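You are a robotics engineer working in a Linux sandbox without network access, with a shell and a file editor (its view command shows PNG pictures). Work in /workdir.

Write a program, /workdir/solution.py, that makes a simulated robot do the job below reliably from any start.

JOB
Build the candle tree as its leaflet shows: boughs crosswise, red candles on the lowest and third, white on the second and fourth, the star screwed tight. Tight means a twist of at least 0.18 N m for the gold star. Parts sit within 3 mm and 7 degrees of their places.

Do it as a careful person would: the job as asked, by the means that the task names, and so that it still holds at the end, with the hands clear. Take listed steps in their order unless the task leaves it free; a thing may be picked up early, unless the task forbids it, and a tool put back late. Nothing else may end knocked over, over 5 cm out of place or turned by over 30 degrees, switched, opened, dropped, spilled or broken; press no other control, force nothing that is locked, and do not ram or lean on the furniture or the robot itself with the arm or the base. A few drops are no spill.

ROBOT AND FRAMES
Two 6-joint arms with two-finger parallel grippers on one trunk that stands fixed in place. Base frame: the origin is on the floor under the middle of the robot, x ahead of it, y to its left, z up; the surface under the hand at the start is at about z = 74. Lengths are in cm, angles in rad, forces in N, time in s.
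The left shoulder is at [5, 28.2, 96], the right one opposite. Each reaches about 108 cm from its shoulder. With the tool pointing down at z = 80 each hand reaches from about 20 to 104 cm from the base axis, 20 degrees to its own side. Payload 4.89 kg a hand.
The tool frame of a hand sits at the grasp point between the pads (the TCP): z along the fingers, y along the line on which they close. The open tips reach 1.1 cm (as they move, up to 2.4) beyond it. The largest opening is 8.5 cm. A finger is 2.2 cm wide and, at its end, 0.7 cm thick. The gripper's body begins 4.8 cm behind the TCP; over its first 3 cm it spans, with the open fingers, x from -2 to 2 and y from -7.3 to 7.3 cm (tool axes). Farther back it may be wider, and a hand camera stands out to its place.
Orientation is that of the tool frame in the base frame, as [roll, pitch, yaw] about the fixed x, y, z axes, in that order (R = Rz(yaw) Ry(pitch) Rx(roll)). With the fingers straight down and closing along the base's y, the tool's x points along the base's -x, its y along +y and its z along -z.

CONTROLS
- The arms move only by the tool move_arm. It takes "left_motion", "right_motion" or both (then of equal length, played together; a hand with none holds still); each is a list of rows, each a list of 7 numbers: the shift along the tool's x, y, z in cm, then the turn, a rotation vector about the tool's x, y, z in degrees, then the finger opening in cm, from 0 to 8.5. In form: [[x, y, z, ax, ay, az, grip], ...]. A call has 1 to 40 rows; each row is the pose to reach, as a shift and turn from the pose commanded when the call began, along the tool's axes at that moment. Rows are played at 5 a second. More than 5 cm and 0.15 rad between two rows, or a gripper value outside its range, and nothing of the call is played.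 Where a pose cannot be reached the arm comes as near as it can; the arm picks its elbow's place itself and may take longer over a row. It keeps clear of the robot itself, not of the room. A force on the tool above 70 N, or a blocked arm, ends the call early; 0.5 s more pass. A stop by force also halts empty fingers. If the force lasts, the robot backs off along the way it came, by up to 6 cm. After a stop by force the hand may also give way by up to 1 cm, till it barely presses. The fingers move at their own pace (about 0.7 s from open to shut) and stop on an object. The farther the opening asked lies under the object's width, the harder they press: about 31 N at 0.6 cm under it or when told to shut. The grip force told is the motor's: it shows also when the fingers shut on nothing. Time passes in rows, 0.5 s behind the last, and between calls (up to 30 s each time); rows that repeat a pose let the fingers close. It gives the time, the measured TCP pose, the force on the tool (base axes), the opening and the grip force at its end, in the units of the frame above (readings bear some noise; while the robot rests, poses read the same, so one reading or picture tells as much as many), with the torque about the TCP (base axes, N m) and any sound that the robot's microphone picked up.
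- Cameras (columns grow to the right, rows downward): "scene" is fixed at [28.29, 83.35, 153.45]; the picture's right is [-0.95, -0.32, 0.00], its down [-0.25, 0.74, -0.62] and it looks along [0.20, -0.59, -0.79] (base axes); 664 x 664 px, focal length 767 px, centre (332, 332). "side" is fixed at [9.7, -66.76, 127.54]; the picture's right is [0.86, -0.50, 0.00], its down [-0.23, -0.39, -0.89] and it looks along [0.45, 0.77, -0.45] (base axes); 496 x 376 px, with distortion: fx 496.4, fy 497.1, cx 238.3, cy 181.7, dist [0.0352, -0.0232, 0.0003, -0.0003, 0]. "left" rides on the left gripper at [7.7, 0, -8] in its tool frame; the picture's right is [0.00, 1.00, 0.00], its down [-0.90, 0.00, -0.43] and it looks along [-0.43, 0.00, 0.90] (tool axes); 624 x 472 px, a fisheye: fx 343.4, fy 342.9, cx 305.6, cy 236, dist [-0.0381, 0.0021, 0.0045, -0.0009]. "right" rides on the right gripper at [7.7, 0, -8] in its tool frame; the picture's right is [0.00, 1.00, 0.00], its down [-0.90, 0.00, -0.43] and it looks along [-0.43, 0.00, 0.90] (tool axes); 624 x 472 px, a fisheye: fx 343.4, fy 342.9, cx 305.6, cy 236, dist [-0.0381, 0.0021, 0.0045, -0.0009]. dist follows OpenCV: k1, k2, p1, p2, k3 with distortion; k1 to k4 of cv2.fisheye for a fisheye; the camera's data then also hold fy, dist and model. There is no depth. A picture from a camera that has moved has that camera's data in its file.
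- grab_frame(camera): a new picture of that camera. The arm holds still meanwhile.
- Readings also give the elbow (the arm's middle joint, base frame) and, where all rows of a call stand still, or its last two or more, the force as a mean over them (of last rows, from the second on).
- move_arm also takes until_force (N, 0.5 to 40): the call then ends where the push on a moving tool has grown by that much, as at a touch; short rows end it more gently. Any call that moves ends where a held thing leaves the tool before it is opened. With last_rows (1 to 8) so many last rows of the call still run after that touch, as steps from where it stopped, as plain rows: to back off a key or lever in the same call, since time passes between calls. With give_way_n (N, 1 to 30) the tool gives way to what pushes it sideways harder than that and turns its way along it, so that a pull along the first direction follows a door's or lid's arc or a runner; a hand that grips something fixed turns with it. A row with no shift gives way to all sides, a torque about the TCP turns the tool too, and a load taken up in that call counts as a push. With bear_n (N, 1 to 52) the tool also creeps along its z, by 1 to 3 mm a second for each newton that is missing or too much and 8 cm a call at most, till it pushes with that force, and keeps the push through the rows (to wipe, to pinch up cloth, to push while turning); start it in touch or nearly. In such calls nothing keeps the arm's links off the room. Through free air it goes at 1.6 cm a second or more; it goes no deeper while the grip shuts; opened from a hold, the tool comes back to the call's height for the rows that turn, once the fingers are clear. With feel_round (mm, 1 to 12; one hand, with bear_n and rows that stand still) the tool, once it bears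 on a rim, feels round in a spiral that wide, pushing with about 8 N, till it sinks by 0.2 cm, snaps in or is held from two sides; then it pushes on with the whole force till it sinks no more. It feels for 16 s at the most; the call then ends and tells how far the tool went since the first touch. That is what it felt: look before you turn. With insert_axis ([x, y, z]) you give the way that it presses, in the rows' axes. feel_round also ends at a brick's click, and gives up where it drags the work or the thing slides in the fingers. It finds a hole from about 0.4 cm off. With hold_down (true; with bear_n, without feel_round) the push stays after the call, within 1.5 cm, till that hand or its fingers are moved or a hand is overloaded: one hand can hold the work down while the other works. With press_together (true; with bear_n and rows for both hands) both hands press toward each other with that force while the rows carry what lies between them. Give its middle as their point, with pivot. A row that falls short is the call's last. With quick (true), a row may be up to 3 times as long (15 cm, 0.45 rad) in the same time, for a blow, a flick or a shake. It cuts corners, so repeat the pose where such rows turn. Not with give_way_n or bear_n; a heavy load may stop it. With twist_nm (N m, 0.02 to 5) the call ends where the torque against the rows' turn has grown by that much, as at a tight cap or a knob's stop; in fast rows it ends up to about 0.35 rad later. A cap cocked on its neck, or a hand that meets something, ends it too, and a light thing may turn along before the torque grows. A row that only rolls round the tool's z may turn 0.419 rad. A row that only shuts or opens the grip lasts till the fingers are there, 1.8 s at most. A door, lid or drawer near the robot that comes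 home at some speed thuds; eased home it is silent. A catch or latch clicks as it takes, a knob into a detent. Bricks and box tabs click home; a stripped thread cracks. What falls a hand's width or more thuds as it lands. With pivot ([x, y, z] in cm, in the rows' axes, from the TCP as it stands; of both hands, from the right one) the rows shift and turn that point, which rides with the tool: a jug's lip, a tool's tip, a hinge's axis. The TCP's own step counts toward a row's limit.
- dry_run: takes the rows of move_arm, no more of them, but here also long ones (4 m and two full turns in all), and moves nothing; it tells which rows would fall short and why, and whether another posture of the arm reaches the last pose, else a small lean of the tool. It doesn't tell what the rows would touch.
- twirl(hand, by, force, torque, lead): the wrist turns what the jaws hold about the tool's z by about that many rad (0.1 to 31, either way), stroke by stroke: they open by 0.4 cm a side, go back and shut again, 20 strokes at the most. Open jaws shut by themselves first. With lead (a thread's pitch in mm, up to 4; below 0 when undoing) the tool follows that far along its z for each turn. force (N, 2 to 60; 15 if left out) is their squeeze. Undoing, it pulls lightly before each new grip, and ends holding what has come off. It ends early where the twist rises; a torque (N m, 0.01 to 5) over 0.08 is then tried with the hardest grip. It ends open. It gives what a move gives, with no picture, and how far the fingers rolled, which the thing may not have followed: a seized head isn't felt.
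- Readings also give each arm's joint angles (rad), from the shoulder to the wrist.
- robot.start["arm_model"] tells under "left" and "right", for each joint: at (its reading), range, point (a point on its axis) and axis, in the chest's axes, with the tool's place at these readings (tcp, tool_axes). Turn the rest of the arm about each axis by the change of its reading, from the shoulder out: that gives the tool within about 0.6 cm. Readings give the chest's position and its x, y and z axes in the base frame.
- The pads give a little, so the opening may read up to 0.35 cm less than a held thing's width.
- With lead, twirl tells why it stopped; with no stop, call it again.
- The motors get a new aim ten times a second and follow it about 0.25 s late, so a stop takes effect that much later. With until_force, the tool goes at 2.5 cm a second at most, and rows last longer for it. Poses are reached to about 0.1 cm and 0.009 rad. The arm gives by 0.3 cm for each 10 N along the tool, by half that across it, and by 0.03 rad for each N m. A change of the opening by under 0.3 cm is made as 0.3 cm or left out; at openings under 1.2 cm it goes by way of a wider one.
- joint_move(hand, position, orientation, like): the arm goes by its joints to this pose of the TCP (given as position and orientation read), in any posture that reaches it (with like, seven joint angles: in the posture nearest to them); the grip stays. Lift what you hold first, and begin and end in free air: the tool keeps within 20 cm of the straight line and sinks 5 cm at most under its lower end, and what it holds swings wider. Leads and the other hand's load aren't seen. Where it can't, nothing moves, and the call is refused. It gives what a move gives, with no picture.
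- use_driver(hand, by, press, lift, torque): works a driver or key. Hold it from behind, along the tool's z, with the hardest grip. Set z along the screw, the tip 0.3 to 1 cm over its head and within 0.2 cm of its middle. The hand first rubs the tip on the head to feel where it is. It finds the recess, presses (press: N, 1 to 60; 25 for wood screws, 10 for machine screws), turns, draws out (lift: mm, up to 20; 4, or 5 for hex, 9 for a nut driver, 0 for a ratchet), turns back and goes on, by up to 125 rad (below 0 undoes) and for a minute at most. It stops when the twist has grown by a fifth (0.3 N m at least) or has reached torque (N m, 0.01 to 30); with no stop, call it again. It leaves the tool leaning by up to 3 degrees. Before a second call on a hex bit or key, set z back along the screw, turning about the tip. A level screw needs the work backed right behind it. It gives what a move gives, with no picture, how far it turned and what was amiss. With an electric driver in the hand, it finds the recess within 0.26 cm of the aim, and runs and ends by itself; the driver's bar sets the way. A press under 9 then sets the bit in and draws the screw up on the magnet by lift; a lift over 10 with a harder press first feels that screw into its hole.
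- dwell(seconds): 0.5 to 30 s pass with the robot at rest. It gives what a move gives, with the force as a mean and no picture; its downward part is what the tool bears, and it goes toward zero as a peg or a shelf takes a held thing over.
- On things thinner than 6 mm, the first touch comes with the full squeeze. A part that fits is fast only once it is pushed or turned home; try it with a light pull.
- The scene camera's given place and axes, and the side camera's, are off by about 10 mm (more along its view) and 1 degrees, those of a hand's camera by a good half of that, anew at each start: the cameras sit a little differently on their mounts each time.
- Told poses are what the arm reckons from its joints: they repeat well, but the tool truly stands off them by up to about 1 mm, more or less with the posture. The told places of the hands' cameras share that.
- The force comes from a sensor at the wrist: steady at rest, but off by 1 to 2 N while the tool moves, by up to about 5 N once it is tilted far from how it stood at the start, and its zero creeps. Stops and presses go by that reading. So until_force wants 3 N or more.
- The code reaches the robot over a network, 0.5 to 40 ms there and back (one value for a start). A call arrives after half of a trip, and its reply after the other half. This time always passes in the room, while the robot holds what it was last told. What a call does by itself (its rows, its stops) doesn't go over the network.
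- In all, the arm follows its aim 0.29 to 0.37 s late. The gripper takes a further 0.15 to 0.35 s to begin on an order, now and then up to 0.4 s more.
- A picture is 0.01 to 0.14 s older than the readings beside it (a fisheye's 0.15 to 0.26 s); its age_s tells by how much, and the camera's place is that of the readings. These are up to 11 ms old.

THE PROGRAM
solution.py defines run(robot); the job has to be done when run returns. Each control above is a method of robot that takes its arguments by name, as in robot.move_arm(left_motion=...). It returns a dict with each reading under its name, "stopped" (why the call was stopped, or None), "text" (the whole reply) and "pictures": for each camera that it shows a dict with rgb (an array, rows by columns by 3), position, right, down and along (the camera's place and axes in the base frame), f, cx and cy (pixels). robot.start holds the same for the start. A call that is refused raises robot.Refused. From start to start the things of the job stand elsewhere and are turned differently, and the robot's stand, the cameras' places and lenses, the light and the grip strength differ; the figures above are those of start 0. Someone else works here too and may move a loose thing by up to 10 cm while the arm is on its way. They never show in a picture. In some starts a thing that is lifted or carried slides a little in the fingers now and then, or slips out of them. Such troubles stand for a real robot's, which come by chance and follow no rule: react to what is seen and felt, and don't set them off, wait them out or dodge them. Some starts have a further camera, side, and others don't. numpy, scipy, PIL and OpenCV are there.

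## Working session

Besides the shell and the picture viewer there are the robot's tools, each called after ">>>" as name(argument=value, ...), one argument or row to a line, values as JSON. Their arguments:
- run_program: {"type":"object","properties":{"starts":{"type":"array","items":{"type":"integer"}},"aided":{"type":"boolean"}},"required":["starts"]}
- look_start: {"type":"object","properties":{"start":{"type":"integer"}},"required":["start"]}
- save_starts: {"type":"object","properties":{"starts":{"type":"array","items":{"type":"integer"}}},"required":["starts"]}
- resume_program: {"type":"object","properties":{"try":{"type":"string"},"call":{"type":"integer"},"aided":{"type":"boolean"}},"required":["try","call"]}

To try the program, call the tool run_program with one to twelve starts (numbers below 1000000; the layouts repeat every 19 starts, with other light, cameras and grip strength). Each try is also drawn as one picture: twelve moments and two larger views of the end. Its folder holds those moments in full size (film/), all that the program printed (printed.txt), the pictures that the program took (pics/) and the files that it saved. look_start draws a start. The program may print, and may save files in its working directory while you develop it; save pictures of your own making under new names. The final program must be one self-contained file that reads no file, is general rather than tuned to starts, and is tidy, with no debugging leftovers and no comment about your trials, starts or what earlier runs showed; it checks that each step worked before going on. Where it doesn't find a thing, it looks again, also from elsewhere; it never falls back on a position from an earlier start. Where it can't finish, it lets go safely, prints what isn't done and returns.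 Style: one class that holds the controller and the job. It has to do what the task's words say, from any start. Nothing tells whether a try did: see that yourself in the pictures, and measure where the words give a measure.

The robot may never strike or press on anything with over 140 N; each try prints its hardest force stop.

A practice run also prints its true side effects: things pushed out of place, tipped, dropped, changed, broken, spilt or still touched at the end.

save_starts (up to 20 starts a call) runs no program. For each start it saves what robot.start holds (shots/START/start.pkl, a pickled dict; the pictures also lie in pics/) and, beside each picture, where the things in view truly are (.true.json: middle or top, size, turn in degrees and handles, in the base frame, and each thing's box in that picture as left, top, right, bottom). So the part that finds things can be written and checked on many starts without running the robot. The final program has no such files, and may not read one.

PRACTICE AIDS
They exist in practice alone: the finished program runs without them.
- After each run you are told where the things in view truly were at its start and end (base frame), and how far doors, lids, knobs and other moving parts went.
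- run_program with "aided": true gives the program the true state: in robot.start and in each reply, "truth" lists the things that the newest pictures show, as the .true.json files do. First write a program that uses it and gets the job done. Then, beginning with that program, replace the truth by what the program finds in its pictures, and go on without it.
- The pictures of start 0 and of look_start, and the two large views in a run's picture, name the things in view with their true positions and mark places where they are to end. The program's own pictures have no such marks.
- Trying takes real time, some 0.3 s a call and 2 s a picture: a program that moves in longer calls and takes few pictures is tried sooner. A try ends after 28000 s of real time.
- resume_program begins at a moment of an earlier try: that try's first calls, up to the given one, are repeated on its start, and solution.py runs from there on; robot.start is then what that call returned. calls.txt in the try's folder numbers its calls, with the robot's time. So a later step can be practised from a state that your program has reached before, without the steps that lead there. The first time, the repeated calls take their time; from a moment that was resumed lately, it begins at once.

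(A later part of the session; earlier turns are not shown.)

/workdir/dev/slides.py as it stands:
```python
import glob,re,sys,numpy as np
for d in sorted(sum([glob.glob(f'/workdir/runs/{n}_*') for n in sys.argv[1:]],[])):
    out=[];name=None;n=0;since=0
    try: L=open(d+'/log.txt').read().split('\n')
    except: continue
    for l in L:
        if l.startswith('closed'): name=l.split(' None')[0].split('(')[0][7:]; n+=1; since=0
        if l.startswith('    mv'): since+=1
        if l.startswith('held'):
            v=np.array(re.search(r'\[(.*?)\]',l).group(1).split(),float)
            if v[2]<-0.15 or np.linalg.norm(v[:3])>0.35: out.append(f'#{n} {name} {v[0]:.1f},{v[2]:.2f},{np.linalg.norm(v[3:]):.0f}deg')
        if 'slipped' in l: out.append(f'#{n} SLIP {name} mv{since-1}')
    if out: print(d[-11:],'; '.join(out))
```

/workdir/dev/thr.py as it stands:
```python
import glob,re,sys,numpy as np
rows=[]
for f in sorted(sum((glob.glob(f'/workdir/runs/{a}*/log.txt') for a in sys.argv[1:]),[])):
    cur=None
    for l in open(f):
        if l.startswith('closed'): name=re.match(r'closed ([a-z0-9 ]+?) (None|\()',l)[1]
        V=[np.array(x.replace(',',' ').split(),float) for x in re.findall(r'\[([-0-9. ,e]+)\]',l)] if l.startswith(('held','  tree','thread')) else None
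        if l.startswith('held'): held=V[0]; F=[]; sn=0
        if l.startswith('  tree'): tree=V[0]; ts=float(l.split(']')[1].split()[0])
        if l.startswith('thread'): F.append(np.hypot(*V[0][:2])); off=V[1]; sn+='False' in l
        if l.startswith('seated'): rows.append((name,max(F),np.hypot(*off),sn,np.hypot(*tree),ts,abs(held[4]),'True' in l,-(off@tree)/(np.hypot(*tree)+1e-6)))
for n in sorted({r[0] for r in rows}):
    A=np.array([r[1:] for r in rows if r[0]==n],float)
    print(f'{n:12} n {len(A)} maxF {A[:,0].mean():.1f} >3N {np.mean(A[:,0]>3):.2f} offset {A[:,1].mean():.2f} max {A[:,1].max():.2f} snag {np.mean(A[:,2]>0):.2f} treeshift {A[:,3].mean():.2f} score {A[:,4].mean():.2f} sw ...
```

>>> run_program(
  starts=[58,59,60,61,62,63,64,65,66,67],
)

```text
start 58: the program ran to its end; ended at 1338 s after 757 calls; force stops 0; side effects: none; picture: runs/046_start58/film.png
truly, at the start (base frame, cm): red tree stand middle [45.4, 18.3, 85.5], turned 96.0 degrees; longest green bough middle [47.0, 49.3, 74.6], turned 5.0 degrees; red candle middle [58.2, 0.8, 77.3], turned 90.0 degrees; red candle middle [62.7, -3.7, 77.3], turned 90.0 degrees; wooden bead middle [52.0, -13.5, 75.2], turned 12.0 degrees; long green bough middle [44.2, 62.2, 74.6], turned 168.0 degrees; white candle middle [58.2, -8.2, 77.3], turned 90.0 degrees; white candle middle [62.7, -12.7, 77.3], turned 90.0 degrees; wooden bead middle [43.7, -0.4, 75.2], turned -51.0 degrees; middle green bough middle [61.2, 27.5, 74.6], turned -68.0 degrees; red candle middle [58.2, -12.7, 77.3], turned 90.0 degrees; red candle middle [62.7, 0.8, 77.3], turned 90.0 degrees; wooden bead middle [43.1, 5.6, 75.2], turned -6.0 degrees; short green bough middle [50.1, 55.3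, 74.6], turned 0.0 degrees; white candle middle [58.2, -3.7, 77.3], turned 90.0 degrees; white candle middle [62.7, -8.2, 77.3], turned 90.0 degrees
truly, at the end (base frame, cm): red tree stand middle [45.4, 18.3, 85.5], turned 96.0 degrees; longest green bough middle [45.4, 18.4, 77.8], turned -83.0 degrees; red candle middle [44.1, 29.7, 80.2], turned 52.0 degrees; red candle middle [46.2, 10.9, 87.6], turned 7.0 degrees; wooden bead middle [45.4, 18.3, 90.7], turned 62.0 degrees; long green bough middle [45.4, 18.3, 81.5], turned 7.0 degrees; white candle middle [40.0, 17.7, 91.3], turned 94.0 degrees; white candle middle [36.1, 17.2, 83.9], turned 97.0 degrees; wooden bead middle [45.4, 18.3, 83.3], turned -46.0 degrees; middle green bough middle [45.4, 18.3, 85.2], turned -84.0 degrees; red candle middle [46.7, 7.0, 80.2], turned 141.0 degrees; red candle middle [44.6, 25.6, 87.6], turned 6.0 degrees; wooden bead middle [45.4, 18.3, 87.0], turned 166.0 degrees; short green bough middle [45.4, 18.3, 88.9], turned -174.0 degrees; white candle middle [54.7, 19.4, 83.9], turned 96.0 degrees; white candle middle [50.8, 18.9, 91.3], turned 66.0 degrees
The candle tree is built and its star is tight.

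start 59: the program ran to its end; ended at 1365 s after 780 calls; force stops 0; side effects: none; picture: runs/046_start59/film.png
truly, at the start (base frame, cm): red tree stand middle [46.0, 18.0, 85.5], turned -168.0 degrees; longest green bough middle [45.4, 46.8, 74.6], turned 9.0 degrees; red candle middle [58.4, -5.8, 77.3], turned 82.0 degrees; red candle middle [62.2, -10.9, 77.3], turned 82.0 degrees; wooden bead middle [56.9, 1.2, 75.2], turned 28.0 degrees; long green bough middle [47.9, 54.8, 74.6], turned -2.0 degrees; white candle middle [57.1, -14.7, 77.3], turned 82.0 degrees; white candle middle [61.0, -19.8, 77.3], turned 82.0 degrees; wooden bead middle [45.8, 5.5, 75.2], turned 53.0 degrees; middle green bough middle [50.6, 39.0, 74.6], turned -3.0 degrees; red candle middle [56.5, -19.1, 77.3], turned 82.0 degrees; red candle middle [62.9, -6.4, 77.3], turned 82.0 degrees; wooden bead middle [51.0, -28.8, 75.2], turned -136.0 degrees; short green bough middle [46.1, 31.8, 74.6], turned 175.0 degrees; white candle middle [57.8, -10.2, 77.3], turned 82.0 degrees; white candle middle [61.6, -15.3, 77.3], turned 82.0 degrees
truly, at the end (base frame, cm): red tree stand middle [46.0, 17.9, 85.5], turned -168.0 degrees; longest green bough middle [46.0, 17.9, 77.8], turned -78.0 degrees; red candle middle [43.5, 29.1, 80.2], turned 91.0 degrees; red candle middle [47.4, 10.7, 87.6], turned 45.0 degrees; wooden bead middle [46.0, 17.9, 87.0], turned -7.0 degrees; long green bough middle [46.0, 18.0, 81.5], turned -168.0 degrees; white candle middle [55.2, 19.9, 83.9], turned -40.0 degrees; white candle middle [36.8, 16.0, 83.9], turned -39.0 degrees; wooden bead middle [46.0, 18.0, 83.3], turned 155.0 degrees; middle green bough middle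 [46.0, 17.9, 85.2], turned -78.0 degrees; red candle middle [48.4, 6.8, 80.2], turned 90.0 degrees; red candle middle [44.5, 25.2, 87.6], turned 5.0 degrees; wooden bead middle [46.0, 17.9, 94.4], turned -49.0 degrees; short green bough middle [46.0, 17.9, 88.9], turned 12.0 degrees; white candle middle [51.2, 19.1, 91.3], turned 60.0 degrees; white candle middle [40.7, 16.8, 91.3], turned 110.0 degrees
The candle tree is built and its star is tight.

start 60: the program ran to its end; ended at 1303 s after 756 calls; force stops 0; side effects: none; picture: runs/046_start60/film.png
truly, at the start (base frame, cm): red tree stand middle [51.3, 13.0, 85.5], turned 138.0 degrees; longest green bough middle [54.8, 39.1, 74.6], turned 1.0 degrees; red candle middle [58.6, -10.2, 77.3], turned 90.0 degrees; red candle middle [63.1, -14.7, 77.3], turned 90.0 degrees; wooden bead middle [34.4, 24.4, 75.2], turned 115.0 degrees; long green bough middle [47.9, 50.9, 74.6], turned -1.0 degrees; white candle middle [58.6, -19.2, 77.3], turned 90.0 degrees; white candle middle [63.1, -23.7, 77.3], turned 90.0 degrees; wooden bead middle [50.2, -24.1, 75.2], turned -123.0 degrees; middle green bough middle [49.2, 26.1, 74.6], turned -1.0 degrees; red candle middle [58.6, -23.7, 77.3], turned 90.0 degrees; red candle middle [63.1, -10.2, 77.3], turned 90.0 degrees; wooden bead middle [44.9, -26.7, 75.2], turned 2.0 degrees; short green bough middle [52.2, 45.1, 74.6], turned 0.0 degrees; white candle middle [58.6, -14.7, 77.3], turned 90.0 degrees; white candle middle [63.1, -19.2, 77.3], turned 90.0 degrees
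truly, at the end (base frame, cm): red tree stand middle [51.3, 13.0, 85.5], turned 138.0 degrees; longest green bough middle [51.3, 13.1, 77.8], turned 48.0 degrees; red candle middle [58.9, 21.5, 80.2], turned 92.0 degrees; red candle middle [46.3, 7.5, 87.6], turned 48.0 degrees; wooden bead middle [51.3, 13.1, 83.3], turned 76.0 degrees; long green bough middle [51.3, 13.0, 81.5], turned 138.0 degrees; white candle middle [58.2, 6.7, 83.9], turned 138.0 degrees; white candle middle [44.3, 19.4, 83.9], turned -177.0 degrees; wooden bead middle [51.3, 13.1, 90.7], turned -125.0 degrees; middle green bough middle [51.3, 13.0, 85.2], turned 48.0 degrees; red candle middle [43.7, 4.6, 80.2], turned 3.0 degrees; red candle middle [56.2, 18.5, 87.6], turned 78.0 degrees; wooden bead middle [51.3, 13.0, 87.0], turned -40.0 degrees; short green bough middle [51.3, 13.0, 88.9], turned -43.0 degrees; white candle middle [55.2, 9.4, 91.3], turned 77.0 degrees; white candle middle [47.3, 16.7, 91.3], turned 92.0 degrees
The candle tree is built and its star is tight.

start 61: the program ran to its end; ended at 1471 s after 859 calls; force stops 0; side effects: none; picture: runs/046_start61/film.png
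truly, at the start (base frame, cm): red tree stand middle [55.8, 18.0, 85.5], turned -95.0 degrees; longest green bough middle [64.6, 55.3, 74.6], turned -3.0 degrees; red candle middle [55.0, 5.9, 77.3], turned 69.0 degrees; red candle middle [57.7, 0.1, 77.3], turned 69.0 degrees; wooden bead middle [38.6, 4.6, 75.2], turned -167.0 degrees; long green bough middle [43.8, 63.3, 74.6], turned 5.0 degrees; white candle middle [51.9, -2.5, 77.3], turned 69.0 degrees; white candle middle [54.5, -8.3, 77.3], turned 69.0 degrees; wooden bead middle [59.2, -14.9, 75.2], turned -31.0 degrees; middle green bough middle [57.2, 36.4, 74.6], turned 79.0 degrees; red candle middle [50.3, -6.7, 77.3], turned 69.0 degrees; red candle middle [59.2, 4.3, 77.3], turned 69.0 degrees; wooden bead middle [49.0, 35.0, 75.2], turned -145.0 degrees; short green bough middle [64.6, 41.0, 74.6], turned 98.0 degrees; white candle middle [53.4, 1.7, 77.3], turned 69.0 degrees; white candle middle [56.1, -4.1, 77.3], turned 69.0 degrees
truly, at the end (base frame, cm): red tree stand middle [54.8, 20.4, 85.5], turned -95.0 degrees; longest green bough middle [54.8, 20.4, 77.8], turned -5.0 degrees; red candle middle [43.4, 21.5, 80.2], turned 168.0 degrees; red candle middle [47.4, 21.2, 87.6], turned 81.0 degrees; wooden bead middle [54.8, 20.4, 90.7], turned -130.0 degrees; long green bough middle [54.8, 20.4, 81.5], turned -95.0 degrees; white candle middle [55.6, 29.8, 83.9], turned 112.0 degrees; white candle middle [54.2, 15.0, 91.3], turned 129.0 degrees; wooden bead middle [54.8, 20.4, 94.4], turned 65.0 degrees; middle green bough middle [54.8, 20.4, 85.2], turned -6.0 degrees; red candle middle [62.2, 19.6, 87.6], turned 110.0 degrees; red candle middle [66.1, 19.3, 80.2], turned 66.0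 degrees; wooden bead middle [54.8, 20.5, 79.6], turned -167.0 degrees; short green bough middle [54.8, 20.4, 88.9], turned -96.0 degrees; white candle middle [54.0, 11.1, 83.9], turned 172.0 degrees; white candle middle [55.4, 25.8, 91.3], turned 122.0 degrees
Trying again: the 18 cm bough slipped out of the fingers.
Trying again: the fingers missed the 26 cm bough.
The candle tree is built and its star is tight.

start 62: the program ran to its end; ended at 1410 s after 842 calls; force stops 0; side effects: none; picture: runs/046_start62/film.png
truly, at the start (base frame, cm): red tree stand middle [45.3, 25.1, 85.5], turned 123.0 degrees; longest green bough middle [38.8, 49.8, 74.6], turned 1.0 degrees; red candle middle [48.9, 2.3, 77.3], turned 92.0 degrees; red candle middle [53.6, -2.1, 77.3], turned 92.0 degrees; wooden bead middle [32.8, 12.2, 75.2], turned -166.0 degrees; long green bough middle [44.6, 61.7, 74.6], turned -5.0 degrees; white candle middle [49.2, -6.7, 77.3], turned 92.0 degrees; white candle middle [53.9, -11.0, 77.3], turned 92.0 degrees; wooden bead middle [30.3, -18.5, 75.2], turned 61.0 degrees; middle green bough middle [39.9, 43.7, 74.6], turned 9.0 degrees; red candle middle [49.4, -11.2, 77.3], turned 92.0 degrees; red candle middle [53.4, 2.4, 77.3], turned 92.0 degrees; wooden bead middle [49.4, -23.4, 75.2], turned -108.0 degrees; short green bough middle [38.8, 55.1, 74.6], turned -5.0 degrees; white candle middle [49.1, -2.2, 77.3], turned 92.0 degrees; white candle middle [53.7, -6.6, 77.3], turned 92.0 degrees
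truly, at the end (base frame, cm): red tree stand middle [45.3, 25.1, 85.5], turned 123.0 degrees; longest green bough middle [45.3, 25.1, 77.8], turned 33.0 degrees; red candle middle [51.5, 29.1, 87.6], turned 123.0 degrees; red candle middle [35.6, 18.9, 80.2], turned 79.0 degrees; wooden bead middle [45.2, 25.1, 79.6], turned 92.0 degrees; long green bough middle [45.3, 25.1, 81.5], turned -57.0 degrees; white candle middle [48.2, 20.5, 91.3], turned -103.0 degrees; white candle middle [50.4, 17.2, 83.9], turned 124.0 degrees; wooden bead middle [45.3, 25.1, 87.0], turned 152.0 degrees; middle green bough middle [45.3, 25.1, 85.2], turned -147.0 degrees; red candle middle [39.1, 21.1, 87.6], turned 173.0 degrees; red candle middle [54.9, 31.2, 80.2], turned 110.0 degrees; wooden bead middle [45.3, 25.0, 83.3], turned 28.0 degrees; short green bough middle [45.3, 25.1, 88.9], turned -58.0 degrees; white candle middle [42.5, 29.7, 91.3], turned 64.0 degrees; white candle middle [40.2, 33.0, 83.9], turned 80.0 degrees
Trying again: the 22 cm bough slipped out of the fingers.
The candle tree is built and its star is tight.

start 63: the program ran to its end; ended at 1413 s after 827 calls; force stops 0; side effects: none; picture: runs/046_start63/film.png
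truly, at the start (base frame, cm): red tree stand middle [42.1, 16.9, 85.5], turned 85.0 degrees; longest green bough middle [38.0, 48.8, 74.6], turned -3.0 degrees; red candle middle [47.8, 1.9, 77.3], turned 93.0 degrees; red candle middle [52.5, -2.4, 77.3], turned 93.0 degrees; wooden bead middle [32.1, 30.1, 75.2], turned 103.0 degrees; long green bough middle [35.2, 61.6, 74.6], turned 0.0 degrees; white candle middle [48.3, -7.1, 77.3], turned 93.0 degrees; white candle middle [53.0, -11.4, 77.3], turned 93.0 degrees; wooden bead middle [31.0, -3.9, 75.2], turned 135.0 degrees; middle green bough middle [46.1, 40.3, 74.6], turned 4.0 degrees; red candle middle [48.5, -11.6, 77.3], turned 93.0 degrees; red candle middle [52.3, 2.1, 77.3], turned 93.0 degrees; wooden bead middle [37.2, -16.5, 75.2], turned -39.0 degrees; short green bough middle [41.8, 55.7, 74.6], turned -10.0 degrees; white candle middle [48.0, -2.6, 77.3], turned 93.0 degrees; white candle middle [52.7, -6.9, 77.3], turned 93.0 degrees
truly, at the end (base frame, cm): red tree stand middle [42.1, 16.9, 85.5], turned 85.0 degrees; longest green bough middle [42.1, 16.8, 77.8], turned -95.0 degrees; red candle middle [41.2, 5.5, 80.2], turned 132.0 degrees; red candle middle [42.7, 24.2, 87.6], turned 75.0 degrees; wooden bead middle [42.1, 16.8, 83.3], turned -50.0 degrees; long green bough middle [42.1, 16.9, 81.5], turned 175.0 degrees; white candle middle [36.7, 17.4, 91.3], turned 88.0 degrees; white candle middle [51.5, 16.0, 83.9], turned -139.0 degrees; wooden bead middle [42.1, 16.9, 87.0], turned -94.0 degrees; middle green bough middle [42.1, 16.8, 85.2], turned 85.0 degrees; red candle middle [41.5, 9.4, 87.6], turned -133.0 degrees; red candle middle [43.1, 28.2, 80.2], turned 133.0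 degrees; wooden bead middle [42.1, 16.8, 94.4], turned 77.0 degrees; short green bough middle [42.1, 16.9, 88.9], turned 174.0 degrees; white candle middle [32.8, 17.7, 83.9], turned -140.0 degrees; white candle middle [47.4, 16.3, 91.3], turned 119.0 degrees
Trying again: the 22 cm bough slipped out of the fingers.
The candle tree is built and its star is tight.

start 64: the program ran to its end; ended at 1475 s after 852 calls; force stops 0; side effects: none; picture: runs/046_start64/film.png
truly, at the start (base frame, cm): red tree stand middle [45.1, 16.5, 85.5], turned -88.0 degrees; longest green bough middle [46.5, 46.0, 74.6], turned 10.0 degrees; red candle middle [54.9, -4.7, 77.3], turned 88.0 degrees; red candle middle [59.3, -9.3, 77.3], turned 88.0 degrees; wooden bead middle [53.6, -25.3, 75.2], turned 105.0 degrees; long green bough middle [52.8, 53.8, 74.6], turned 5.0 degrees; white candle middle [54.7, -13.7, 77.3], turned 88.0 degrees; white candle middle [59.0, -18.3, 77.3], turned 88.0 degrees; wooden bead middle [43.0, 3.8, 75.2], turned 45.0 degrees; middle green bough middle [46.0, 38.3, 74.6], turned -3.0 degrees; red candle middle [54.5, -18.2, 77.3], turned 88.0 degrees; red candle middle [59.4, -4.8, 77.3], turned 88.0 degrees; wooden bead middle [40.7, -7.8, 75.2], turned 97.0 degrees; short green bough middle [36.4, 29.8, 74.6], turned -149.0 degrees; white candle middle [54.8, -9.2, 77.3], turned 88.0 degrees; white candle middle [59.2, -13.8, 77.3], turned 88.0 degrees
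truly, at the end (base frame, cm): red tree stand middle [45.0, 16.5, 85.5], turned -88.0 degrees; longest green bough middle [45.0, 16.5, 77.8], turned 92.0 degrees; red candle middle [45.2, 9.2, 87.6], turned 0.0 degrees; red candle middle [44.7, 23.9, 87.6], turned 47.0 degrees; wooden bead middle [45.0, 16.5, 94.4], turned 44.0 degrees; long green bough middle [45.0, 16.5, 81.5], turned -179.0 degrees; white candle middle [39.6, 16.3, 91.3], turned 17.0 degrees; white candle middle [35.6, 16.2, 83.9], turned -43.0 degrees; wooden bead middle [45.0, 16.5, 87.0], turned 59.0 degrees; middle green bough middle [45.0, 16.5, 85.2], turned 92.0 degrees; red candle middle [45.4, 5.2, 80.2], turned 47.0 degrees; red candle middle [44.6, 27.9, 80.2], turned 47.0 degrees; wooden bead middle [45.0, 16.5, 90.7], turned 99.0 degrees; short green bough middle [45.0, 16.5, 88.9], turned 2.0 degrees; white candle middle [50.5, 16.7, 91.3], turned 119.0 degrees; white candle middle [54.4, 16.7, 83.9], turned 91.0 degrees
Trying again: the 10 cm bough slipped out of the fingers.
Trying again: the star slipped out of the fingers.
The candle tree is built and its star is tight.

start 65: the program ran to its end; ended at 1712 s after 1028 calls; force stops 0; side effects: none; picture: runs/046_start65/film.png
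truly, at the start (base frame, cm): red tree stand middle [52.6, 24.0, 85.5], turned -152.0 degrees; longest green bough middle [45.6, 44.0, 74.6], turned 1.0 degrees; red candle middle [49.2, -4.1, 77.3], turned 106.0 degrees; red candle middle [54.7, -7.2, 77.3], turned 106.0 degrees; wooden bead middle [40.0, 15.8, 75.2], turned 144.0 degrees; long green bough middle [48.2, 57.3, 74.6], turned 3.0 degrees; white candle middle [51.6, -12.7, 77.3], turned 106.0 degrees; white candle middle [57.2, -15.8, 77.3], turned 106.0 degrees; wooden bead middle [56.9, 5.6, 75.2], turned -178.0 degrees; middle green bough middle [37.7, 37.0, 74.6], turned 6.0 degrees; red candle middle [52.9, -17.1, 77.3], turned 106.0 degrees; red candle middle [53.5, -2.8, 77.3], turned 106.0 degrees; wooden bead middle [32.5, -22.1, 75.2], turned 153.0 degrees; short green bough middle [45.8, 50.2, 74.6], turned -11.0 degrees; white candle middle [50.4, -8.4, 77.3], turned 106.0 degrees; white candle middle [56.0, -11.5, 77.3], turned 106.0 degrees
truly, at the end (base frame, cm): red tree stand middle [51.6, 14.1, 85.5], turned -152.0 degrees; longest green bough middle [51.6, 14.1, 77.8], turned -152.0 degrees; red candle middle [61.7, 19.4, 80.2], turned 119.0 degrees; red candle middle [58.2, 17.6, 87.6], turned 118.0 degrees; wooden bead middle [51.7, 14.0, 79.6], turned -22.0 degrees; long green bough middle [51.6, 14.1, 81.5], turned 118.0 degrees; white candle middle [56.0, 5.7, 83.9], turned 118.0 degrees; white candle middle [47.2, 22.4, 83.9], turned 118.0 degrees; wooden bead middle [51.7, 14.1, 87.0], turned 178.0 degrees; middle green bough middle [51.7, 14.1, 85.2], turned -152.0 degrees; red candle middle [45.1, 10.7, 87.6], turned 57.0 degrees; red candle middle [41.5, 8.8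, 80.2], turned 71.0 degrees; wooden bead middle [51.6, 14.1, 90.7], turned -131.0 degrees; short green bough middle [51.6, 14.1, 88.9], turned 117.0 degrees; white candle middle [54.1, 9.2, 91.3], turned -137.0 degrees; white candle middle [49.2, 18.9, 91.3], turned 42.0 degrees
Trying again: the stand is not where it was.
Trying again: the 18 cm bough slipped out of the fingers.
Trying again: the 18 cm bough slipped out of the fingers.
Trying again: the bead is not where it was.
The candle tree is built and its star is tight.

start 66: the program ran to its end; ended at 1181 s after 727 calls; force stops 0; side effects: none; picture: runs/046_start66/film.png
truly, at the start (base frame, cm): red tree stand middle [61.2, 23.1, 85.5], turned 152.0 degrees; longest green bough middle [55.6, 44.9, 74.6], turned 2.0 degrees; red candle middle [59.4, -3.1, 77.3], turned 63.0 degrees; red candle middle [61.3, -9.2, 77.3], turned 63.0 degrees; wooden bead middle [44.3, 2.0, 75.2], turned -176.0 degrees; long green bough middle [63.0, 56.1, 74.6], turned 3.0 degrees; white candle middle [55.3, -11.1, 77.3], turned 63.0 degrees; white candle middle [57.2, -17.2, 77.3], turned 63.0 degrees; wooden bead middle [48.5, 12.5, 75.2], turned -58.0 degrees; middle green bough middle [49.0, 37.0, 74.6], turned -11.0 degrees; red candle middle [53.2, -15.1, 77.3], turned 63.0 degrees; red candle middle [63.4, -5.1, 77.3], turned 63.0 degrees; wooden bead middle [51.5, -27.0, 75.2], turned -158.0 degrees; short green bough middle [57.1, 50.7, 74.6], turned -1.0 degrees; white candle middle [57.3, -7.1, 77.3], turned 63.0 degrees; white candle middle [59.3, -13.2, 77.3], turned 63.0 degrees
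truly, at the end (base frame, cm): red tree stand middle [61.2, 23.1, 85.5], turned 152.0 degrees; longest green bough middle [61.1, 23.1, 77.8], turned -28.0 degrees; red candle middle [71.2, 17.8, 80.2], turned 51.0 degrees; red candle middle [54.6, 26.7, 87.6], turned 50.0 degrees; wooden bead middle [61.2, 23.2, 90.7], turned -118.0 degrees; long green bough middle [61.2, 23.1, 81.5], turned -118.0 degrees; white candle middle [58.6, 18.3, 91.3], turned 99.0 degrees; white candle middle [56.7, 14.8, 83.9], turned 64.0 degrees; wooden bead middle [61.2, 23.2, 83.3], turned -53.0 degrees; middle green bough middle [61.1, 23.1, 85.2], turned -29.0 degrees; red candle middle [67.6, 19.6, 87.6], turned 63.0 degrees; red candle middle [51.0, 28.4, 80.2], turned 108.0 degrees; wooden bead middle [61.2, 23.1, 94.4], turned -98.0 degrees; short green bough middle [61.2, 23.1, 88.9], turned 61.0 degrees; white candle middle [65.6, 31.4, 83.9], turned 154.0 degrees; white candle middle [63.8, 27.8, 91.3], turned 97.0 degrees
The candle tree is built and its star is tight.

start 67: the program ran to its end; ended at 1467 s after 851 calls; force stops 0; side effects: none; picture: runs/046_start67/film.png
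truly, at the start (base frame, cm): red tree stand middle [38.8, 27.1, 85.5], turned 178.0 degrees; longest green bough middle [57.3, 54.7, 74.6], turned -4.0 degrees; red candle middle [51.6, 2.9, 77.3], turned 73.0 degrees; red candle middle [54.6, -2.7, 77.3], turned 73.0 degrees; wooden bead middle [49.8, 23.3, 75.2], turned -102.0 degrees; long green bough middle [42.6, 67.3, 74.6], turned 2.0 degrees; white candle middle [49.0, -5.7, 77.3], turned 73.0 degrees; white candle middle [52.0, -11.3, 77.3], turned 73.0 degrees; wooden bead middle [39.7, 15.1, 75.2], turned 147.0 degrees; middle green bough middle [38.8, 41.7, 74.6], turned 24.0 degrees; red candle middle [47.7, -10.0, 77.3], turned 73.0 degrees; red candle middle [55.9, 1.6, 77.3], turned 73.0 degrees; wooden bead middle [61.2, -17.7, 75.2], turned 5.0 degrees; short green bough middle [48.1, 62.2, 74.6], turned -1.0 degrees; white candle middle [50.3, -1.4, 77.3], turned 73.0 degrees; white candle middle [53.3, -7.0, 77.3], turned 73.0 degrees
truly, at the end (base frame, cm): red tree stand middle [38.8, 27.0, 85.5], turned 178.0 degrees; longest green bough middle [38.7, 27.1, 77.8], turned 179.0 degrees; red candle middle [50.1, 26.8, 80.2], turned 132.0 degrees; red candle middle [31.4, 27.2, 87.6], turned 87.0 degrees; wooden bead middle [38.8, 27.1, 94.4], turned -108.0 degrees; long green bough middle [38.8, 27.1, 81.5], turned 89.0 degrees; white candle middle [39.0, 32.4, 91.3], turned 144.0 degrees; white candle middle [38.7, 17.7, 83.9], turned 43.0 degrees; wooden bead middle [38.8, 27.1, 79.6], turned 9.0 degrees; middle green bough middle [38.8, 27.0, 85.2], turned -2.0 degrees; red candle middle [46.2, 26.8, 87.6], turned 80.0 degrees; red candle middle [27.4, 27.3, 80.2], turned -49.0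 degrees; wooden bead middle [38.7, 27.1, 87.0], turned -40.0 degrees; short green bough middle [38.7, 27.1, 88.9], turned 87.0 degrees; white candle middle [38.9, 36.5, 83.9], turned 89.0 degrees; white candle middle [38.5, 21.7, 91.3], turned 162.0 degrees
Trying again: the fingers missed the 26 cm bough.
The candle tree is built and its star is tight.
```

```bash
cd /workdir && for s in 61 67; do grep -B14 "missed" runs/046_start$s/log.txt | grep -v "    fit" | cut -c1-200; echo; done; python dev/slides.py 046; python dev/thr.py 046; python dev/rep.py 046 | cut -c1-250 | head -40
```

```text
locate 26 cm bough 0.94 0.95 0.95
    mv l t242 c152 [62.08 55.54 12.82] e [ 0.07  0.03 -0.02  0.03 -0.2  -0.31] F [-0.4, -1.2, 1.3] w 4.56 
    mv l t245 c153 [62.08 55.54  6.82] e [ 0.11  0.01 -0.02  0.03 -0.08 -0.31] F [-0.4, -1.1, 1.9] w 4.56 
    look 43
locate 26 cm bough 0.91 0.89 0.90
    mv l t249 c156 [62.09 55.54  2.82] e [ 0.03 -0.02 -0.1   0.07 -0.2  -0.33] F [-0.5, -0.6, 3.5] w 4.56 
    mv l t251 c157 [62.09 55.54  2.82] e [ 0.05  0.04  0.04  0.07  0.09 -0.23] F [-0.7, -1.1, 1.7] w 0.00 
    mv l t252 c158 [62.09 55.54  2.82] e [ 0.05  0.04  0.04  0.07  0.21 -0.23] F [-0.4, -0.8, 1.4] w 4.64 
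PRINT Trying again: the fingers missed the 26 cm bough.

locate 26 cm bough 0.90 0.89 0.91
    mv r t235 c129 [68.18 -7.51 12.82] e [-0.01  0.04 -0.03  0.16  0.09  0.18] F [-0.6, 1.0, 0.0] w 4.64 
    mv r t238 c130 [68.18 -7.51  6.82] e [-0.06 -0.02 -0.01 -0.15  0.2  -0.3 ] F [-1.3, 1.2, 0.3] w 4.64 
    look 32
locate 26 cm bough 0.90 0.89 0.90
    mv r t242 c133 [68.18 -7.55  2.82] e [-0.04 -0.   -0.02 -0.    0.2  -0.24] F [-1.0, 0.9, 0.3] w 4.64 
    mv r t244 c134 [68.18 -7.55  2.82] e [-0.03  0.   -0.02 -0.    0.2  -0.24] F [-1.0, 0.8, 0.6] w 0.00 
    mv r t245 c135 [68.18 -7.55  2.82] e [-0.03  0.   -0.02 -0.    0.2  -0.24] F [-1.1, 0.8, 0.4] w 4.61 
PRINT Trying again: the fingers missed the 26 cm bough.

046_start61 #1 SLIP 18 cm bough mv2; #8 22 cm bough -0.1,-0.26,3deg; #23 star -0.0,-0.21,0deg
046_start62 #7 SLIP 22 cm bough mv1; #12 18 cm bough -0.1,-0.20,3deg
046_start63 #6 SLIP 22 cm bough mv2
046_start64 #18 white candle -0.1,0.39,2deg; #19 SLIP 10 cm bough mv2; #22 SLIP star mv2; #24 star -0.1,-0.58,0deg
046_start65 #8 SLIP 18 cm bough mv1; #14 22 cm bough 0.0,-0.23,3deg; #19 SLIP 18 cm bough mv2
10 cm bough  n 10 maxF 1.0 >3N 0.00 offset 0.01 max 0.06 snag 0.00 treeshift 0.09 score 0.81 swivel 0.4 fails 0 undo -0.005
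14 cm bough  n 10 maxF 1.3 >3N 0.00 offset 0.02 max 0.08 snag 0.00 treeshift 0.09 score 0.89 swivel 0.3 fails 0 undo -0.013
18 cm bough  n 10 maxF 1.2 >3N 0.00 offset 0.01 max 0.06 snag 0.00 treeshift 0.07 score 0.86 swivel 0.5 fails 0 undo 0.001
22 cm bough  n 10 maxF 1.0 >3N 0.00 offset 0.01 max 0.05 snag 0.00 treeshift 0.06 score 0.88 swivel 0.7 fails 0 undo 0.006
26 cm bough  n 10 maxF 1.6 >3N 0.10 offset 0.03 max 0.11 snag 0.00 treeshift 0.07 score 0.87 swivel 0.1 fails 0 undo -0.003
bead         n 50 maxF 1.0 >3N 0.04 offset 0.02 max 0.21 snag 0.00 treeshift 0.09 score 0.86 swivel 0.2 fails 0 undo -0.005
== 046_start58 19  t 1159 cpu 78 twist 10 [-0.1, 0.22, 0.26]
   tree=0.72 loc.bead=0.65 newest=0.67 loc.bough=0.87 held=0.76 push=1.0 sits=0.71 loc.red=0.88 bough=0.86 loc.star=0.84 loc.white=0.67 pass=0.6
   #0 aside bead [38. -8. 1.25] 0.16; #4 aside star [50. -5. 1.05] 0.22; #18 plan star 0 Non; star 22.21; #19 PRINT The candle tree is built and its star is tight.
== 046_start59 19  t 1162 cpu 79 twist 13 [0.23, 0.25, 0.26]
   tree=0.7 loc.bough=0.89 newest=0.61 loc.bead=0.65 held=0.78 push=2.4 sits=0.75 loc.red=0.91 bough=0.9 loc.white=0.66 loc.star=0.69 pass=0.79
   #0 plan 26 cm bough 8 ('left', 3.47; #0 aside 14 cm bough [65. 46. 0.6] -0.06; #0 plan 26 cm bough 8 ('left', 3.47; #0 aside bead [38. -2. 1.25] 0.15; #0 plan 26 cm bough 8 ('left', 3.47; #8 plan 18 cm bough 24 ('left', 3.28; #8 seated True 0.46 [
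== 046_start60 19  t 1123 cpu 70 twist 10 [-0.04, 0.22, 0.28]
   tree=0.74 loc.bough=0.77 newest=0.69 held=0.77 push=2.1 sits=0.67 loc.bead=0.75 loc.red=0.95 bough=0.79 loc.white=0.72 loc.star=0.9 pass=0.82
   #4 aside 18 cm bough [41. 34. 0.6] -0.01; #8 plan 18 cm bough 0 Non; #8 aside 18 cm bough [53. 34. 0.62] -0.08; #18 plan star 0 Non; #18 slid [-0.06, 0.04, 0.22, 0.16, 0.06, 0.0]; star 22.38; #19 PRINT The candle tree is built and its star is tigh
== 046_start61 19  t 1275 cpu 100 twist 12 [0.23, 0.25, 0.26]
   tree=0.71 loc.bough=0.86 newest=0.6 loc.stand=0.8 held=0.0 push=2.4 sits=0.0 loc.bead=0.67 loc.red=0.9 bough=0.68 loc.white=0.62 loc.star=0.86 pass=0.67
   #0 aside 18 cm bough [50. 46. 0.6] 0.02; #0 !the 18 cm bough slipped out of the fingers.; #0 aside stand [54.9 20.42 0. ] 0.43; #0 !the fingers missed the 26 cm bough.; #3 rise 0.42; #4 aside 18 cm bough [56. 52. 0.6] -0.25; #4 slid [-0.08, 0.07, 
== 046_start62 19  t 1218 cpu 91 twist 13 [0.25, 0.24, 0.28]
   tree=0.64 loc.bead=0.7 newest=0.57 loc.bough=0.89 held=0.0 push=3.4 sits=0.0 loc.red=0.9 bough=0.77 loc.white=0.59 loc.star=0.86 pass=0.75
   #0 plan 26 cm bough 4 ('left', 4.35; #0 aside bead [26. 10. 1.25] 0.04; #0 plan 26 cm bough 4 ('left', 4.35; #1 slid [0.0, 0.0, 0.25, -0.0, -0.56, 0.0]; #4 aside 10 cm bough [56. 49. 0.6] 0.78; #4 !the 22 cm bough slipped out of the fingers.; #5 d
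== 046_start63 19  t 1222 cpu 91 twist 11 [0.22, 0.24, 0.26]
   tree=0.73 loc.bough=0.91 newest=0.61 held=0.0 push=3.5 sits=0.0 loc.bead=0.65 loc.red=0.86 bough=0.8 loc.white=0.7 loc.star=0.68 pass=0.88
   #0 aside 10 cm bough [29. 40. 0.6] 0.80; #1 dry x8; #4 HEARD heard: thud; #4 !the 22 cm bough slipped out of the fingers.; #4 sits 22 cm bough [ 0.02 -0.01 0.15 -0.02 -2.93 -2.53] 0.10 0.21; #8 plan 18 cm bough 0 Non; #8 aside 18 cm bough [56. 49.
== 046_start64 19  t 1291 cpu 93 twist 10 [-0.1, 0.25, 0.26]
   tree=0.72 loc.bead=0.65 newest=0.62 loc.bough=0.89 held=0.0 push=2.9 sits=0.0 loc.red=0.93 bough=0.76 loc.white=0.63 loc.star=0.68 pass=0.76
   #0 plan 26 cm bough 4 ('left', 5.28; #0 aside bead [32. -5. 1.25] 0.11; #0 plan 26 cm bough 4 ('left', 5.28; #8 aside 14 cm bough [35. 49. 0.6] 1.15; #10 sits red candle [ 0. 0. 0. -0. 0. 0.] 0.00 0.00; #15 slid [-0.14, 0.04, 0.39, 0.02, 2.29, -0.
== 046_start65 19  t 1532 cpu 141 twist 11 [0.21, 0.25, 0.28]
   tree=0.01 loc.bough=0.74 newest=0.4 held=0.0 push=1.6 sits=0.0 loc.bead=0.37 loc.red=0.89 bough=0.57 loc.white=0.64 loc.star=0.84 pass=0.69
   #0 !the stand is not where it was.; #0 plan 26 cm bough 12 ('left', 4.01; #0 aside 18 cm bough [44. 34. 1.06] 1.13; #0 plan 26 cm bough 12 ('left', 4.26; #0 aside 18 cm bough [35. 31. 1.08] 1.16; #0 plan 26 cm bough 12 ('left', 4.01; #0 aside 18 c
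== 046_start66 19  t 994 cpu 73 twist 12 [0.23, 0.23, 0.26]
   tree=0.74 loc.bough=0.75 newest=0.61 held=0.78 push=1.6 sits=0.67 loc.bead=0.68 loc.red=0.9 bough=0.8 loc.white=0.57 loc.star=0.88 pass=0.8
   #8 plan 18 cm bough 8 ('left', 3.23; #8 seated True -0.28 [0; #18 plan star 0 Non; star 22.18; #19 PRINT The candle tree is built and its star is tight.
== 046_start67 19  t 1273 cpu 88 twist 13 [0.24, 0.25, 0.28]
   tree=0.69 loc.bough=0.9 newest=0.55 loc.bead=0.63 held=0.0 push=2.9 sits=0.0 loc.red=0.87 bough=0.85 loc.white=0.63 loc.star=0.89 pass=0.77
   #0 plan 26 cm bough 0 Non; #0 aside 26 cm bough [ 71. -11. 0.6] -0.29; #0 aside bead [56. 13. 1.25] 0.66; #0 !the fingers missed the 26 cm bough.; #4 aside 18 cm bough [44. 52. 0.6] -0.13; #5 seated True 0.17 [-0; #6 rise 0.83; #8 plan 18 cm bough
```

```bash
cd /workdir && for s in 61 67; do grep -B8 -A70 "missed" runs/046_start$s/log.txt | grep "26 cm\|HEARD" | grep -v cand | cut -c1-200; echo; done; grep -n "26 cm bough \[" runs/046_start61/log.txt | grep -v fit | head -4;  grep -n "26 cm bough \[" runs/046_start67/log.txt | grep -v fit| head -4; cat dev/picsof.py; ls runs/046_start61/pics | sed -n 40,56p
```

```text
    fit 45 26 cm bough [42, 43] [-0.    0.    0.05  0.14  0.01  0.03] 0.92 0.88
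    fit 46 26 cm bough [42, 43] [ 0.02 -0.    0.   -0.   -0.   -0.  ] 0.91 0.89
    fit 47 26 cm bough [43] [-0.02  0.    0.06 -0.02  0.02  0.02] 0.90 0.79
locate 26 cm bough 0.91 0.89 0.90
PRINT Trying again: the fingers missed the 26 cm bough.
     26 cm bough [59.47 50.76  0.6 ] 0 None
plan 26 cm bough 4 ('left', 2.11, [array([ 57.98,  50.86,   2.78,  -1.32, -35.98,  -4.05]), array([ 53.37,  20.63,   5.98,  -1.64, -35.97,  -5.05])])
    fit 48 26 cm bough [50] [-0.14  0.07  0.23  0.34  0.27 -0.12] 0.96 0.98
    fit 49 26 cm bough [50] [ 0.15 -0.01  0.    0.   -0.   -0.01] 0.93 0.95
    fit 50 26 cm bough [50] [-0.04  0.    0.03 -0.04 -0.28 -0.01] 0.95 1.00
locate 26 cm bough 0.93 0.95 0.95
    fit 51 26 cm bough [50, 51] [-0.09 -0.01  0.11 -0.05 -0.11  0.06] 0.91 0.90
    fit 52 26 cm bough [50, 51] [ 0.13 -0.    0.   -0.    0.    0.  ] 0.87 0.84
    fit 53 26 cm bough [51] [ 0.02 -0.    0.08 -0.    0.   -0.04] 0.89 0.76
locate 26 cm bough 0.87 0.84 0.89
closed 26 cm bough None [-0.7 -1.1  1.9] 42.40
    fit 54 26 cm bough [53] [ 0.05  0.04  0.07  0.02 -0.07 -0.13] 0.96 0.93

    fit 29 26 cm bough [31, 32] [ 0.   -0.03  0.08 -0.54  0.22  0.07] 0.90 0.89
    fit 30 26 cm bough [31, 32] [ 0.03  0.01  0.    0.    0.   -0.  ] 0.90 0.89
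    fit 31 26 cm bough [32] [-0.02 -0.02  0.08  0.05  0.17 -0.08] 0.90 0.91
locate 26 cm bough 0.90 0.89 0.90
PRINT Trying again: the fingers missed the 26 cm bough.
     26 cm bough [ 69.17 -16.69   0.6 ] 0 None
plan 26 cm bough 10 ('right', 3.07, [array([ 66.39, -13.28,   2.82,  -9.32, -19.6 , -50.28]), array([ 43.22,  27.01,   6.02,  32.56,  -0.38, 175.69])])
    fit 36 26 cm bough [37] [-0.05 -0.04  0.25  0.3   0.35 -0.07] 0.93 0.96
    fit 37 26 cm bough [37] [ 0.15  0.    0.   -0.   -0.   -0.  ] 0.92 0.94
    fit 38 26 cm bough [37] [-0.03 -0.    0.03  0.02 -0.12 -0.01] 0.92 0.94
locate 26 cm bough 0.92 0.94 0.92
    fit 39 26 cm bough [37, 38] [ 0.02  0.02  0.04  0.47  0.11 -0.03] 0.91 0.89
    fit 40 26 cm bough [37, 38] [ 0.02 -0.    0.    0.    0.   -0.  ] 0.91 0.90
    fit 41 26 cm bough [38] [-0.01  0.01  0.04 -0.01  0.11  0.05] 0.91 0.90
locate 26 cm bough 0.91 0.90 0.91
closed 26 cm bough None [-1.3  0.7  1.3] 21.60
    fit 42 26 cm bough [39] [-0.    0.05  0.11 -0.    0.1  -0.26] 0.94 0.99

103:     26 cm bough [64.58 55.36  0.6 ] 0 None
194:     26 cm bough [64.57 55.34  0.6 ] 0 None
297:     26 cm bough [59.47 50.76  0.6 ] 0 None
363:sits 26 cm bough [ 0.    0.04  0.05 -0.06  0.12 -0.12] 0.99 0.99
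105:     26 cm bough [57.31 54.73  0.6 ] 0 None
153:aside 26 cm bough [ 71.  -11.    0.6] -0.29
246:     26 cm bough [ 69.17 -16.69   0.6 ] 0 None
312:sits 26 cm bough [ 0.    0.03  0.12 -0.35  0.04  0.21] 0.98 0.99
import sys,glob,cv2,numpy as np,os
run,a,b=sys.argv[1],int(sys.argv[2]),int(sys.argv[3])
d='/workdir/runs/'+run
calls=[int(l.split()[0]) for l in open(d+'/calls.txt') if 'grab_frame' in l]
pics=sorted([p for p in glob.glob(d+'/pics/*.png') if not os.path.basename(p).startswith('000')],key=lambda p:int(os.path.basename(p).split('_')[0]))
print(len(calls),len(pics))
ims=[]
for c,p in zip(calls,pics):
    if a<=c<=b:
        im=cv2.imread(p); cv2.putText(im,f'c{c} {os.path.basename(p)}',(10,25),0,0.8,(0,255,255),2); ims.append(im)
n=int(sys.argv[4]) if len(sys.argv)>4 else 3
while len(ims)%n: ims.append(ims[0]*0)
cv2.imwrite('/tmp/m.png',np.vstack([np.hstack(ims[i:i+n]) for i in range(0,len(ims),n)]))
062_right.png
066_right.json
066_right.png
069_right.json
069_right.png
073_right.json
073_right.png
076_right.json
076_right.png
080_right.json
080_right.png
083_right.json
083_right.png
087_right.json
087_right.png
092_left.json
092_left.png
```

```bash
cd /workdir && python dev/rep.py 046 | grep -A2 "start6[1-57]\|start59" | grep -v "^   tree\|^--" | cut -c1-1300
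```

```text
== 046_start59 19  t 1162 cpu 79 twist 13 [0.23, 0.25, 0.26]
   #0 plan 26 cm bough 8 ('left', 3.47; #0 aside 14 cm bough [65. 46. 0.6] -0.06; #0 plan 26 cm bough 8 ('left', 3.47; #0 aside bead [38. -2. 1.25] 0.15; #0 plan 26 cm bough 8 ('left', 3.47; #8 plan 18 cm bough 24 ('left', 3.28; #8 seated True 0.46 [-0; #16 seated True 0.18 [ 0; #18 plan star 0 Non; star 23.08; star 23.18; star 23.04; star 22.19; #19 PRINT The candle tree is built and its star is tight.
== 046_start61 19  t 1275 cpu 100 twist 12 [0.23, 0.25, 0.26]
   #0 aside 18 cm bough [50. 46. 0.6] 0.02; #0 !the 18 cm bough slipped out of the fingers.; #0 aside stand [54.9 20.42 0. ] 0.43; #0 !the fingers missed the 26 cm bough.; #3 rise 0.42; #4 aside 18 cm bough [56. 52. 0.6] -0.25; #4 slid [-0.08, 0.07, -0.26, 0.0, 3.3, -0.16]; #10 sits red candle [ 0. 0. 0. 0. 0. -0.] 0.00 0.00; #12 plan 14 cm bough 8 ('left', 3.77; #18 plan star 0 Non; #18 slid [-0.03, -0.04, -0.21, -0.38, 0.03, -0.0]; star 22.22; #19 PRINT The candle tree is built and its star is tight.
== 046_start62 19  t 1218 cpu 91 twist 13 [0.25, 0.24, 0.28]
   #0 plan 26 cm bough 4 ('left', 4.35; #0 aside bead [26. 10. 1.25] 0.04; #0 plan 26 cm bough 4 ('left', 4.35; #1 slid [0.0, 0.0, 0.25, -0.0, -0.56, 0.0]; #4 aside 10 cm bough [56. 49. 0.6] 0.78; #4 !the 22 cm bough slipped out of the fingers.; #5 dry x2; #8 slid [-0.08, 0.04, -0.2, -0.01, 2.94, -0.08]; #9 dry x6; #10 sits red candle [ 0. -0. 0. 0. 0. -0.] 0.00 0.00; #13 dry x8; #18 plan star 0 Non; star 22.23; #19 PRINT The candle tree is built and its star is tight.
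== 046_start63 19  t 1222 cpu 91 twist 11 [0.22, 0.24, 0.26]
   #0 aside 10 cm bough [29. 40. 0.6] 0.80; #1 dry x8; #4 HEARD heard: thud; #4 !the 22 cm bough slipped out of the fingers.; #4 sits 22 cm bough [ 0.02 -0.01 0.15 -0.02 -2.93 -2.53] 0.10 0.21; #8 plan 18 cm bough 0 Non; #8 aside 18 cm bough [56. 49. 0.6] -0.40; #8 seated True 0.38 [0.; #10 sits red candle [ 0. 0. 0. -0. -0. -0.] 0.00 0.00; #13 dry x2; #18 plan star 0 Non; star 22.22; #19 PRINT The candle tree is built and its star is tight.
== 046_start64 19  t 1291 cpu 93 twist 10 [-0.1, 0.25, 0.26]
   #0 plan 26 cm bough 4 ('left', 5.28; #0 aside bead [32. -5. 1.25] 0.11; #0 plan 26 cm bough 4 ('left', 5.28; #8 aside 14 cm bough [35. 49. 0.6] 1.15; #10 sits red candle [ 0. 0. 0. -0. 0. 0.] 0.00 0.00; #15 slid [-0.14, 0.04, 0.39, 0.02, 2.29, -0.0]; #16 !the 10 cm bough slipped out of the fingers.; #16 sits 10 cm bough [-0.03 0.1 -0.85 -2.66 0.72 -0.34] 0.22 0.61; #18 plan star 0 Non; #18 !the star slipped out of the fingers.; #18 plan star 0 Non; #18 slid [-0.13, -0.07, -0.58, -0.45, 0.08, 0.01]; star 22.3; #19 PRINT The candle tree is built and its star is tight.
== 046_start65 19  t 1532 cpu 141 twist 11 [0.21, 0.25, 0.28]
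   #0 !the stand is not where it was.; #0 plan 26 cm bough 12 ('left', 4.01; #0 aside 18 cm bough [44. 34. 1.06] 1.13; #0 plan 26 cm bough 12 ('left', 4.26; #0 aside 18 cm bough [35. 31. 1.08] 1.16; #0 plan 26 cm bough 12 ('left', 4.01; #0 aside 18 cm bough [44. 34. 1.07] 1.49; #0 plan 26 cm bough 12 ('left', 4.26; #0 aside 18 cm bough [35. 31. 1.07] 1.16; #0 plan 26 cm bough 12 ('left', 4.01; #0 aside 18 cm bough [44. 34. 1.06] 1.47; #0 plan 26 cm bough 12 ('left', 4.26; #0 aside 18 cm bough [35. 31. 1.07] 1.16; #0 plan 26 cm bough 12 ('left', 4.01; #0 aside 18 cm bough [41. 34. 1.06] 1.46; #0 plan 26 cm bough 12 ('left', 4.11; #0 aside 18 cm bough [35. 31. 1.06] 1.17; #0 !the 18 cm bough slipped out of the fingers.; #0 plan 26 cm bough 12 ('left', 4.02; #4 aside bead [38. -5. 1.25] 0.53; #4 slid [0.0, 0.04, -0.23, -0.07, 2.94, -0.18]; #8 plan 18 cm bough 0 Non; #8 aside 18 cm bough [50. 40. 0.6] -0.07; #8 HEARD heard: thud; #8 !the 18 cm bough slipped out of the fingers.; #8 sits 18 cm bough [ 0.04 0.01 0.12 0.19 -0.16 0.17] 0.10 0.18; #10 sits red candle [-0. -0. 0. -0. 0. 0.] 0.00 0.00; #13 !the bead is not where it was.; #18 plan star 0 Non; star 22.29
== 046_start67 19  t 1273 cpu 88 twist 13 [0.24, 0.25, 0.28]
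   #0 plan 26 cm bough 0 Non; #0 aside 26 cm bough [ 71. -11. 0.6] -0.29; #0 aside bead [56. 13. 1.25] 0.66; #0 !the fingers missed the 26 cm bough.; #4 aside 18 cm bough [44. 52. 0.6] -0.13; #5 seated True 0.17 [-0; #6 rise 0.83; #8 plan 18 cm bough 0 Non; #8 aside 18 cm bough [56. 52. 0.61] -0.40; #8 plan 18 cm bough 2 ('left', 4.25; #10 sits red candle [ 0. -0. 0. 0. 0. -0.] 0.00 0.00; #14 rise 0.66; #18 plan star 0 Non; star 22.4; #19 PRINT The candle tree is built and its star is tight.
```

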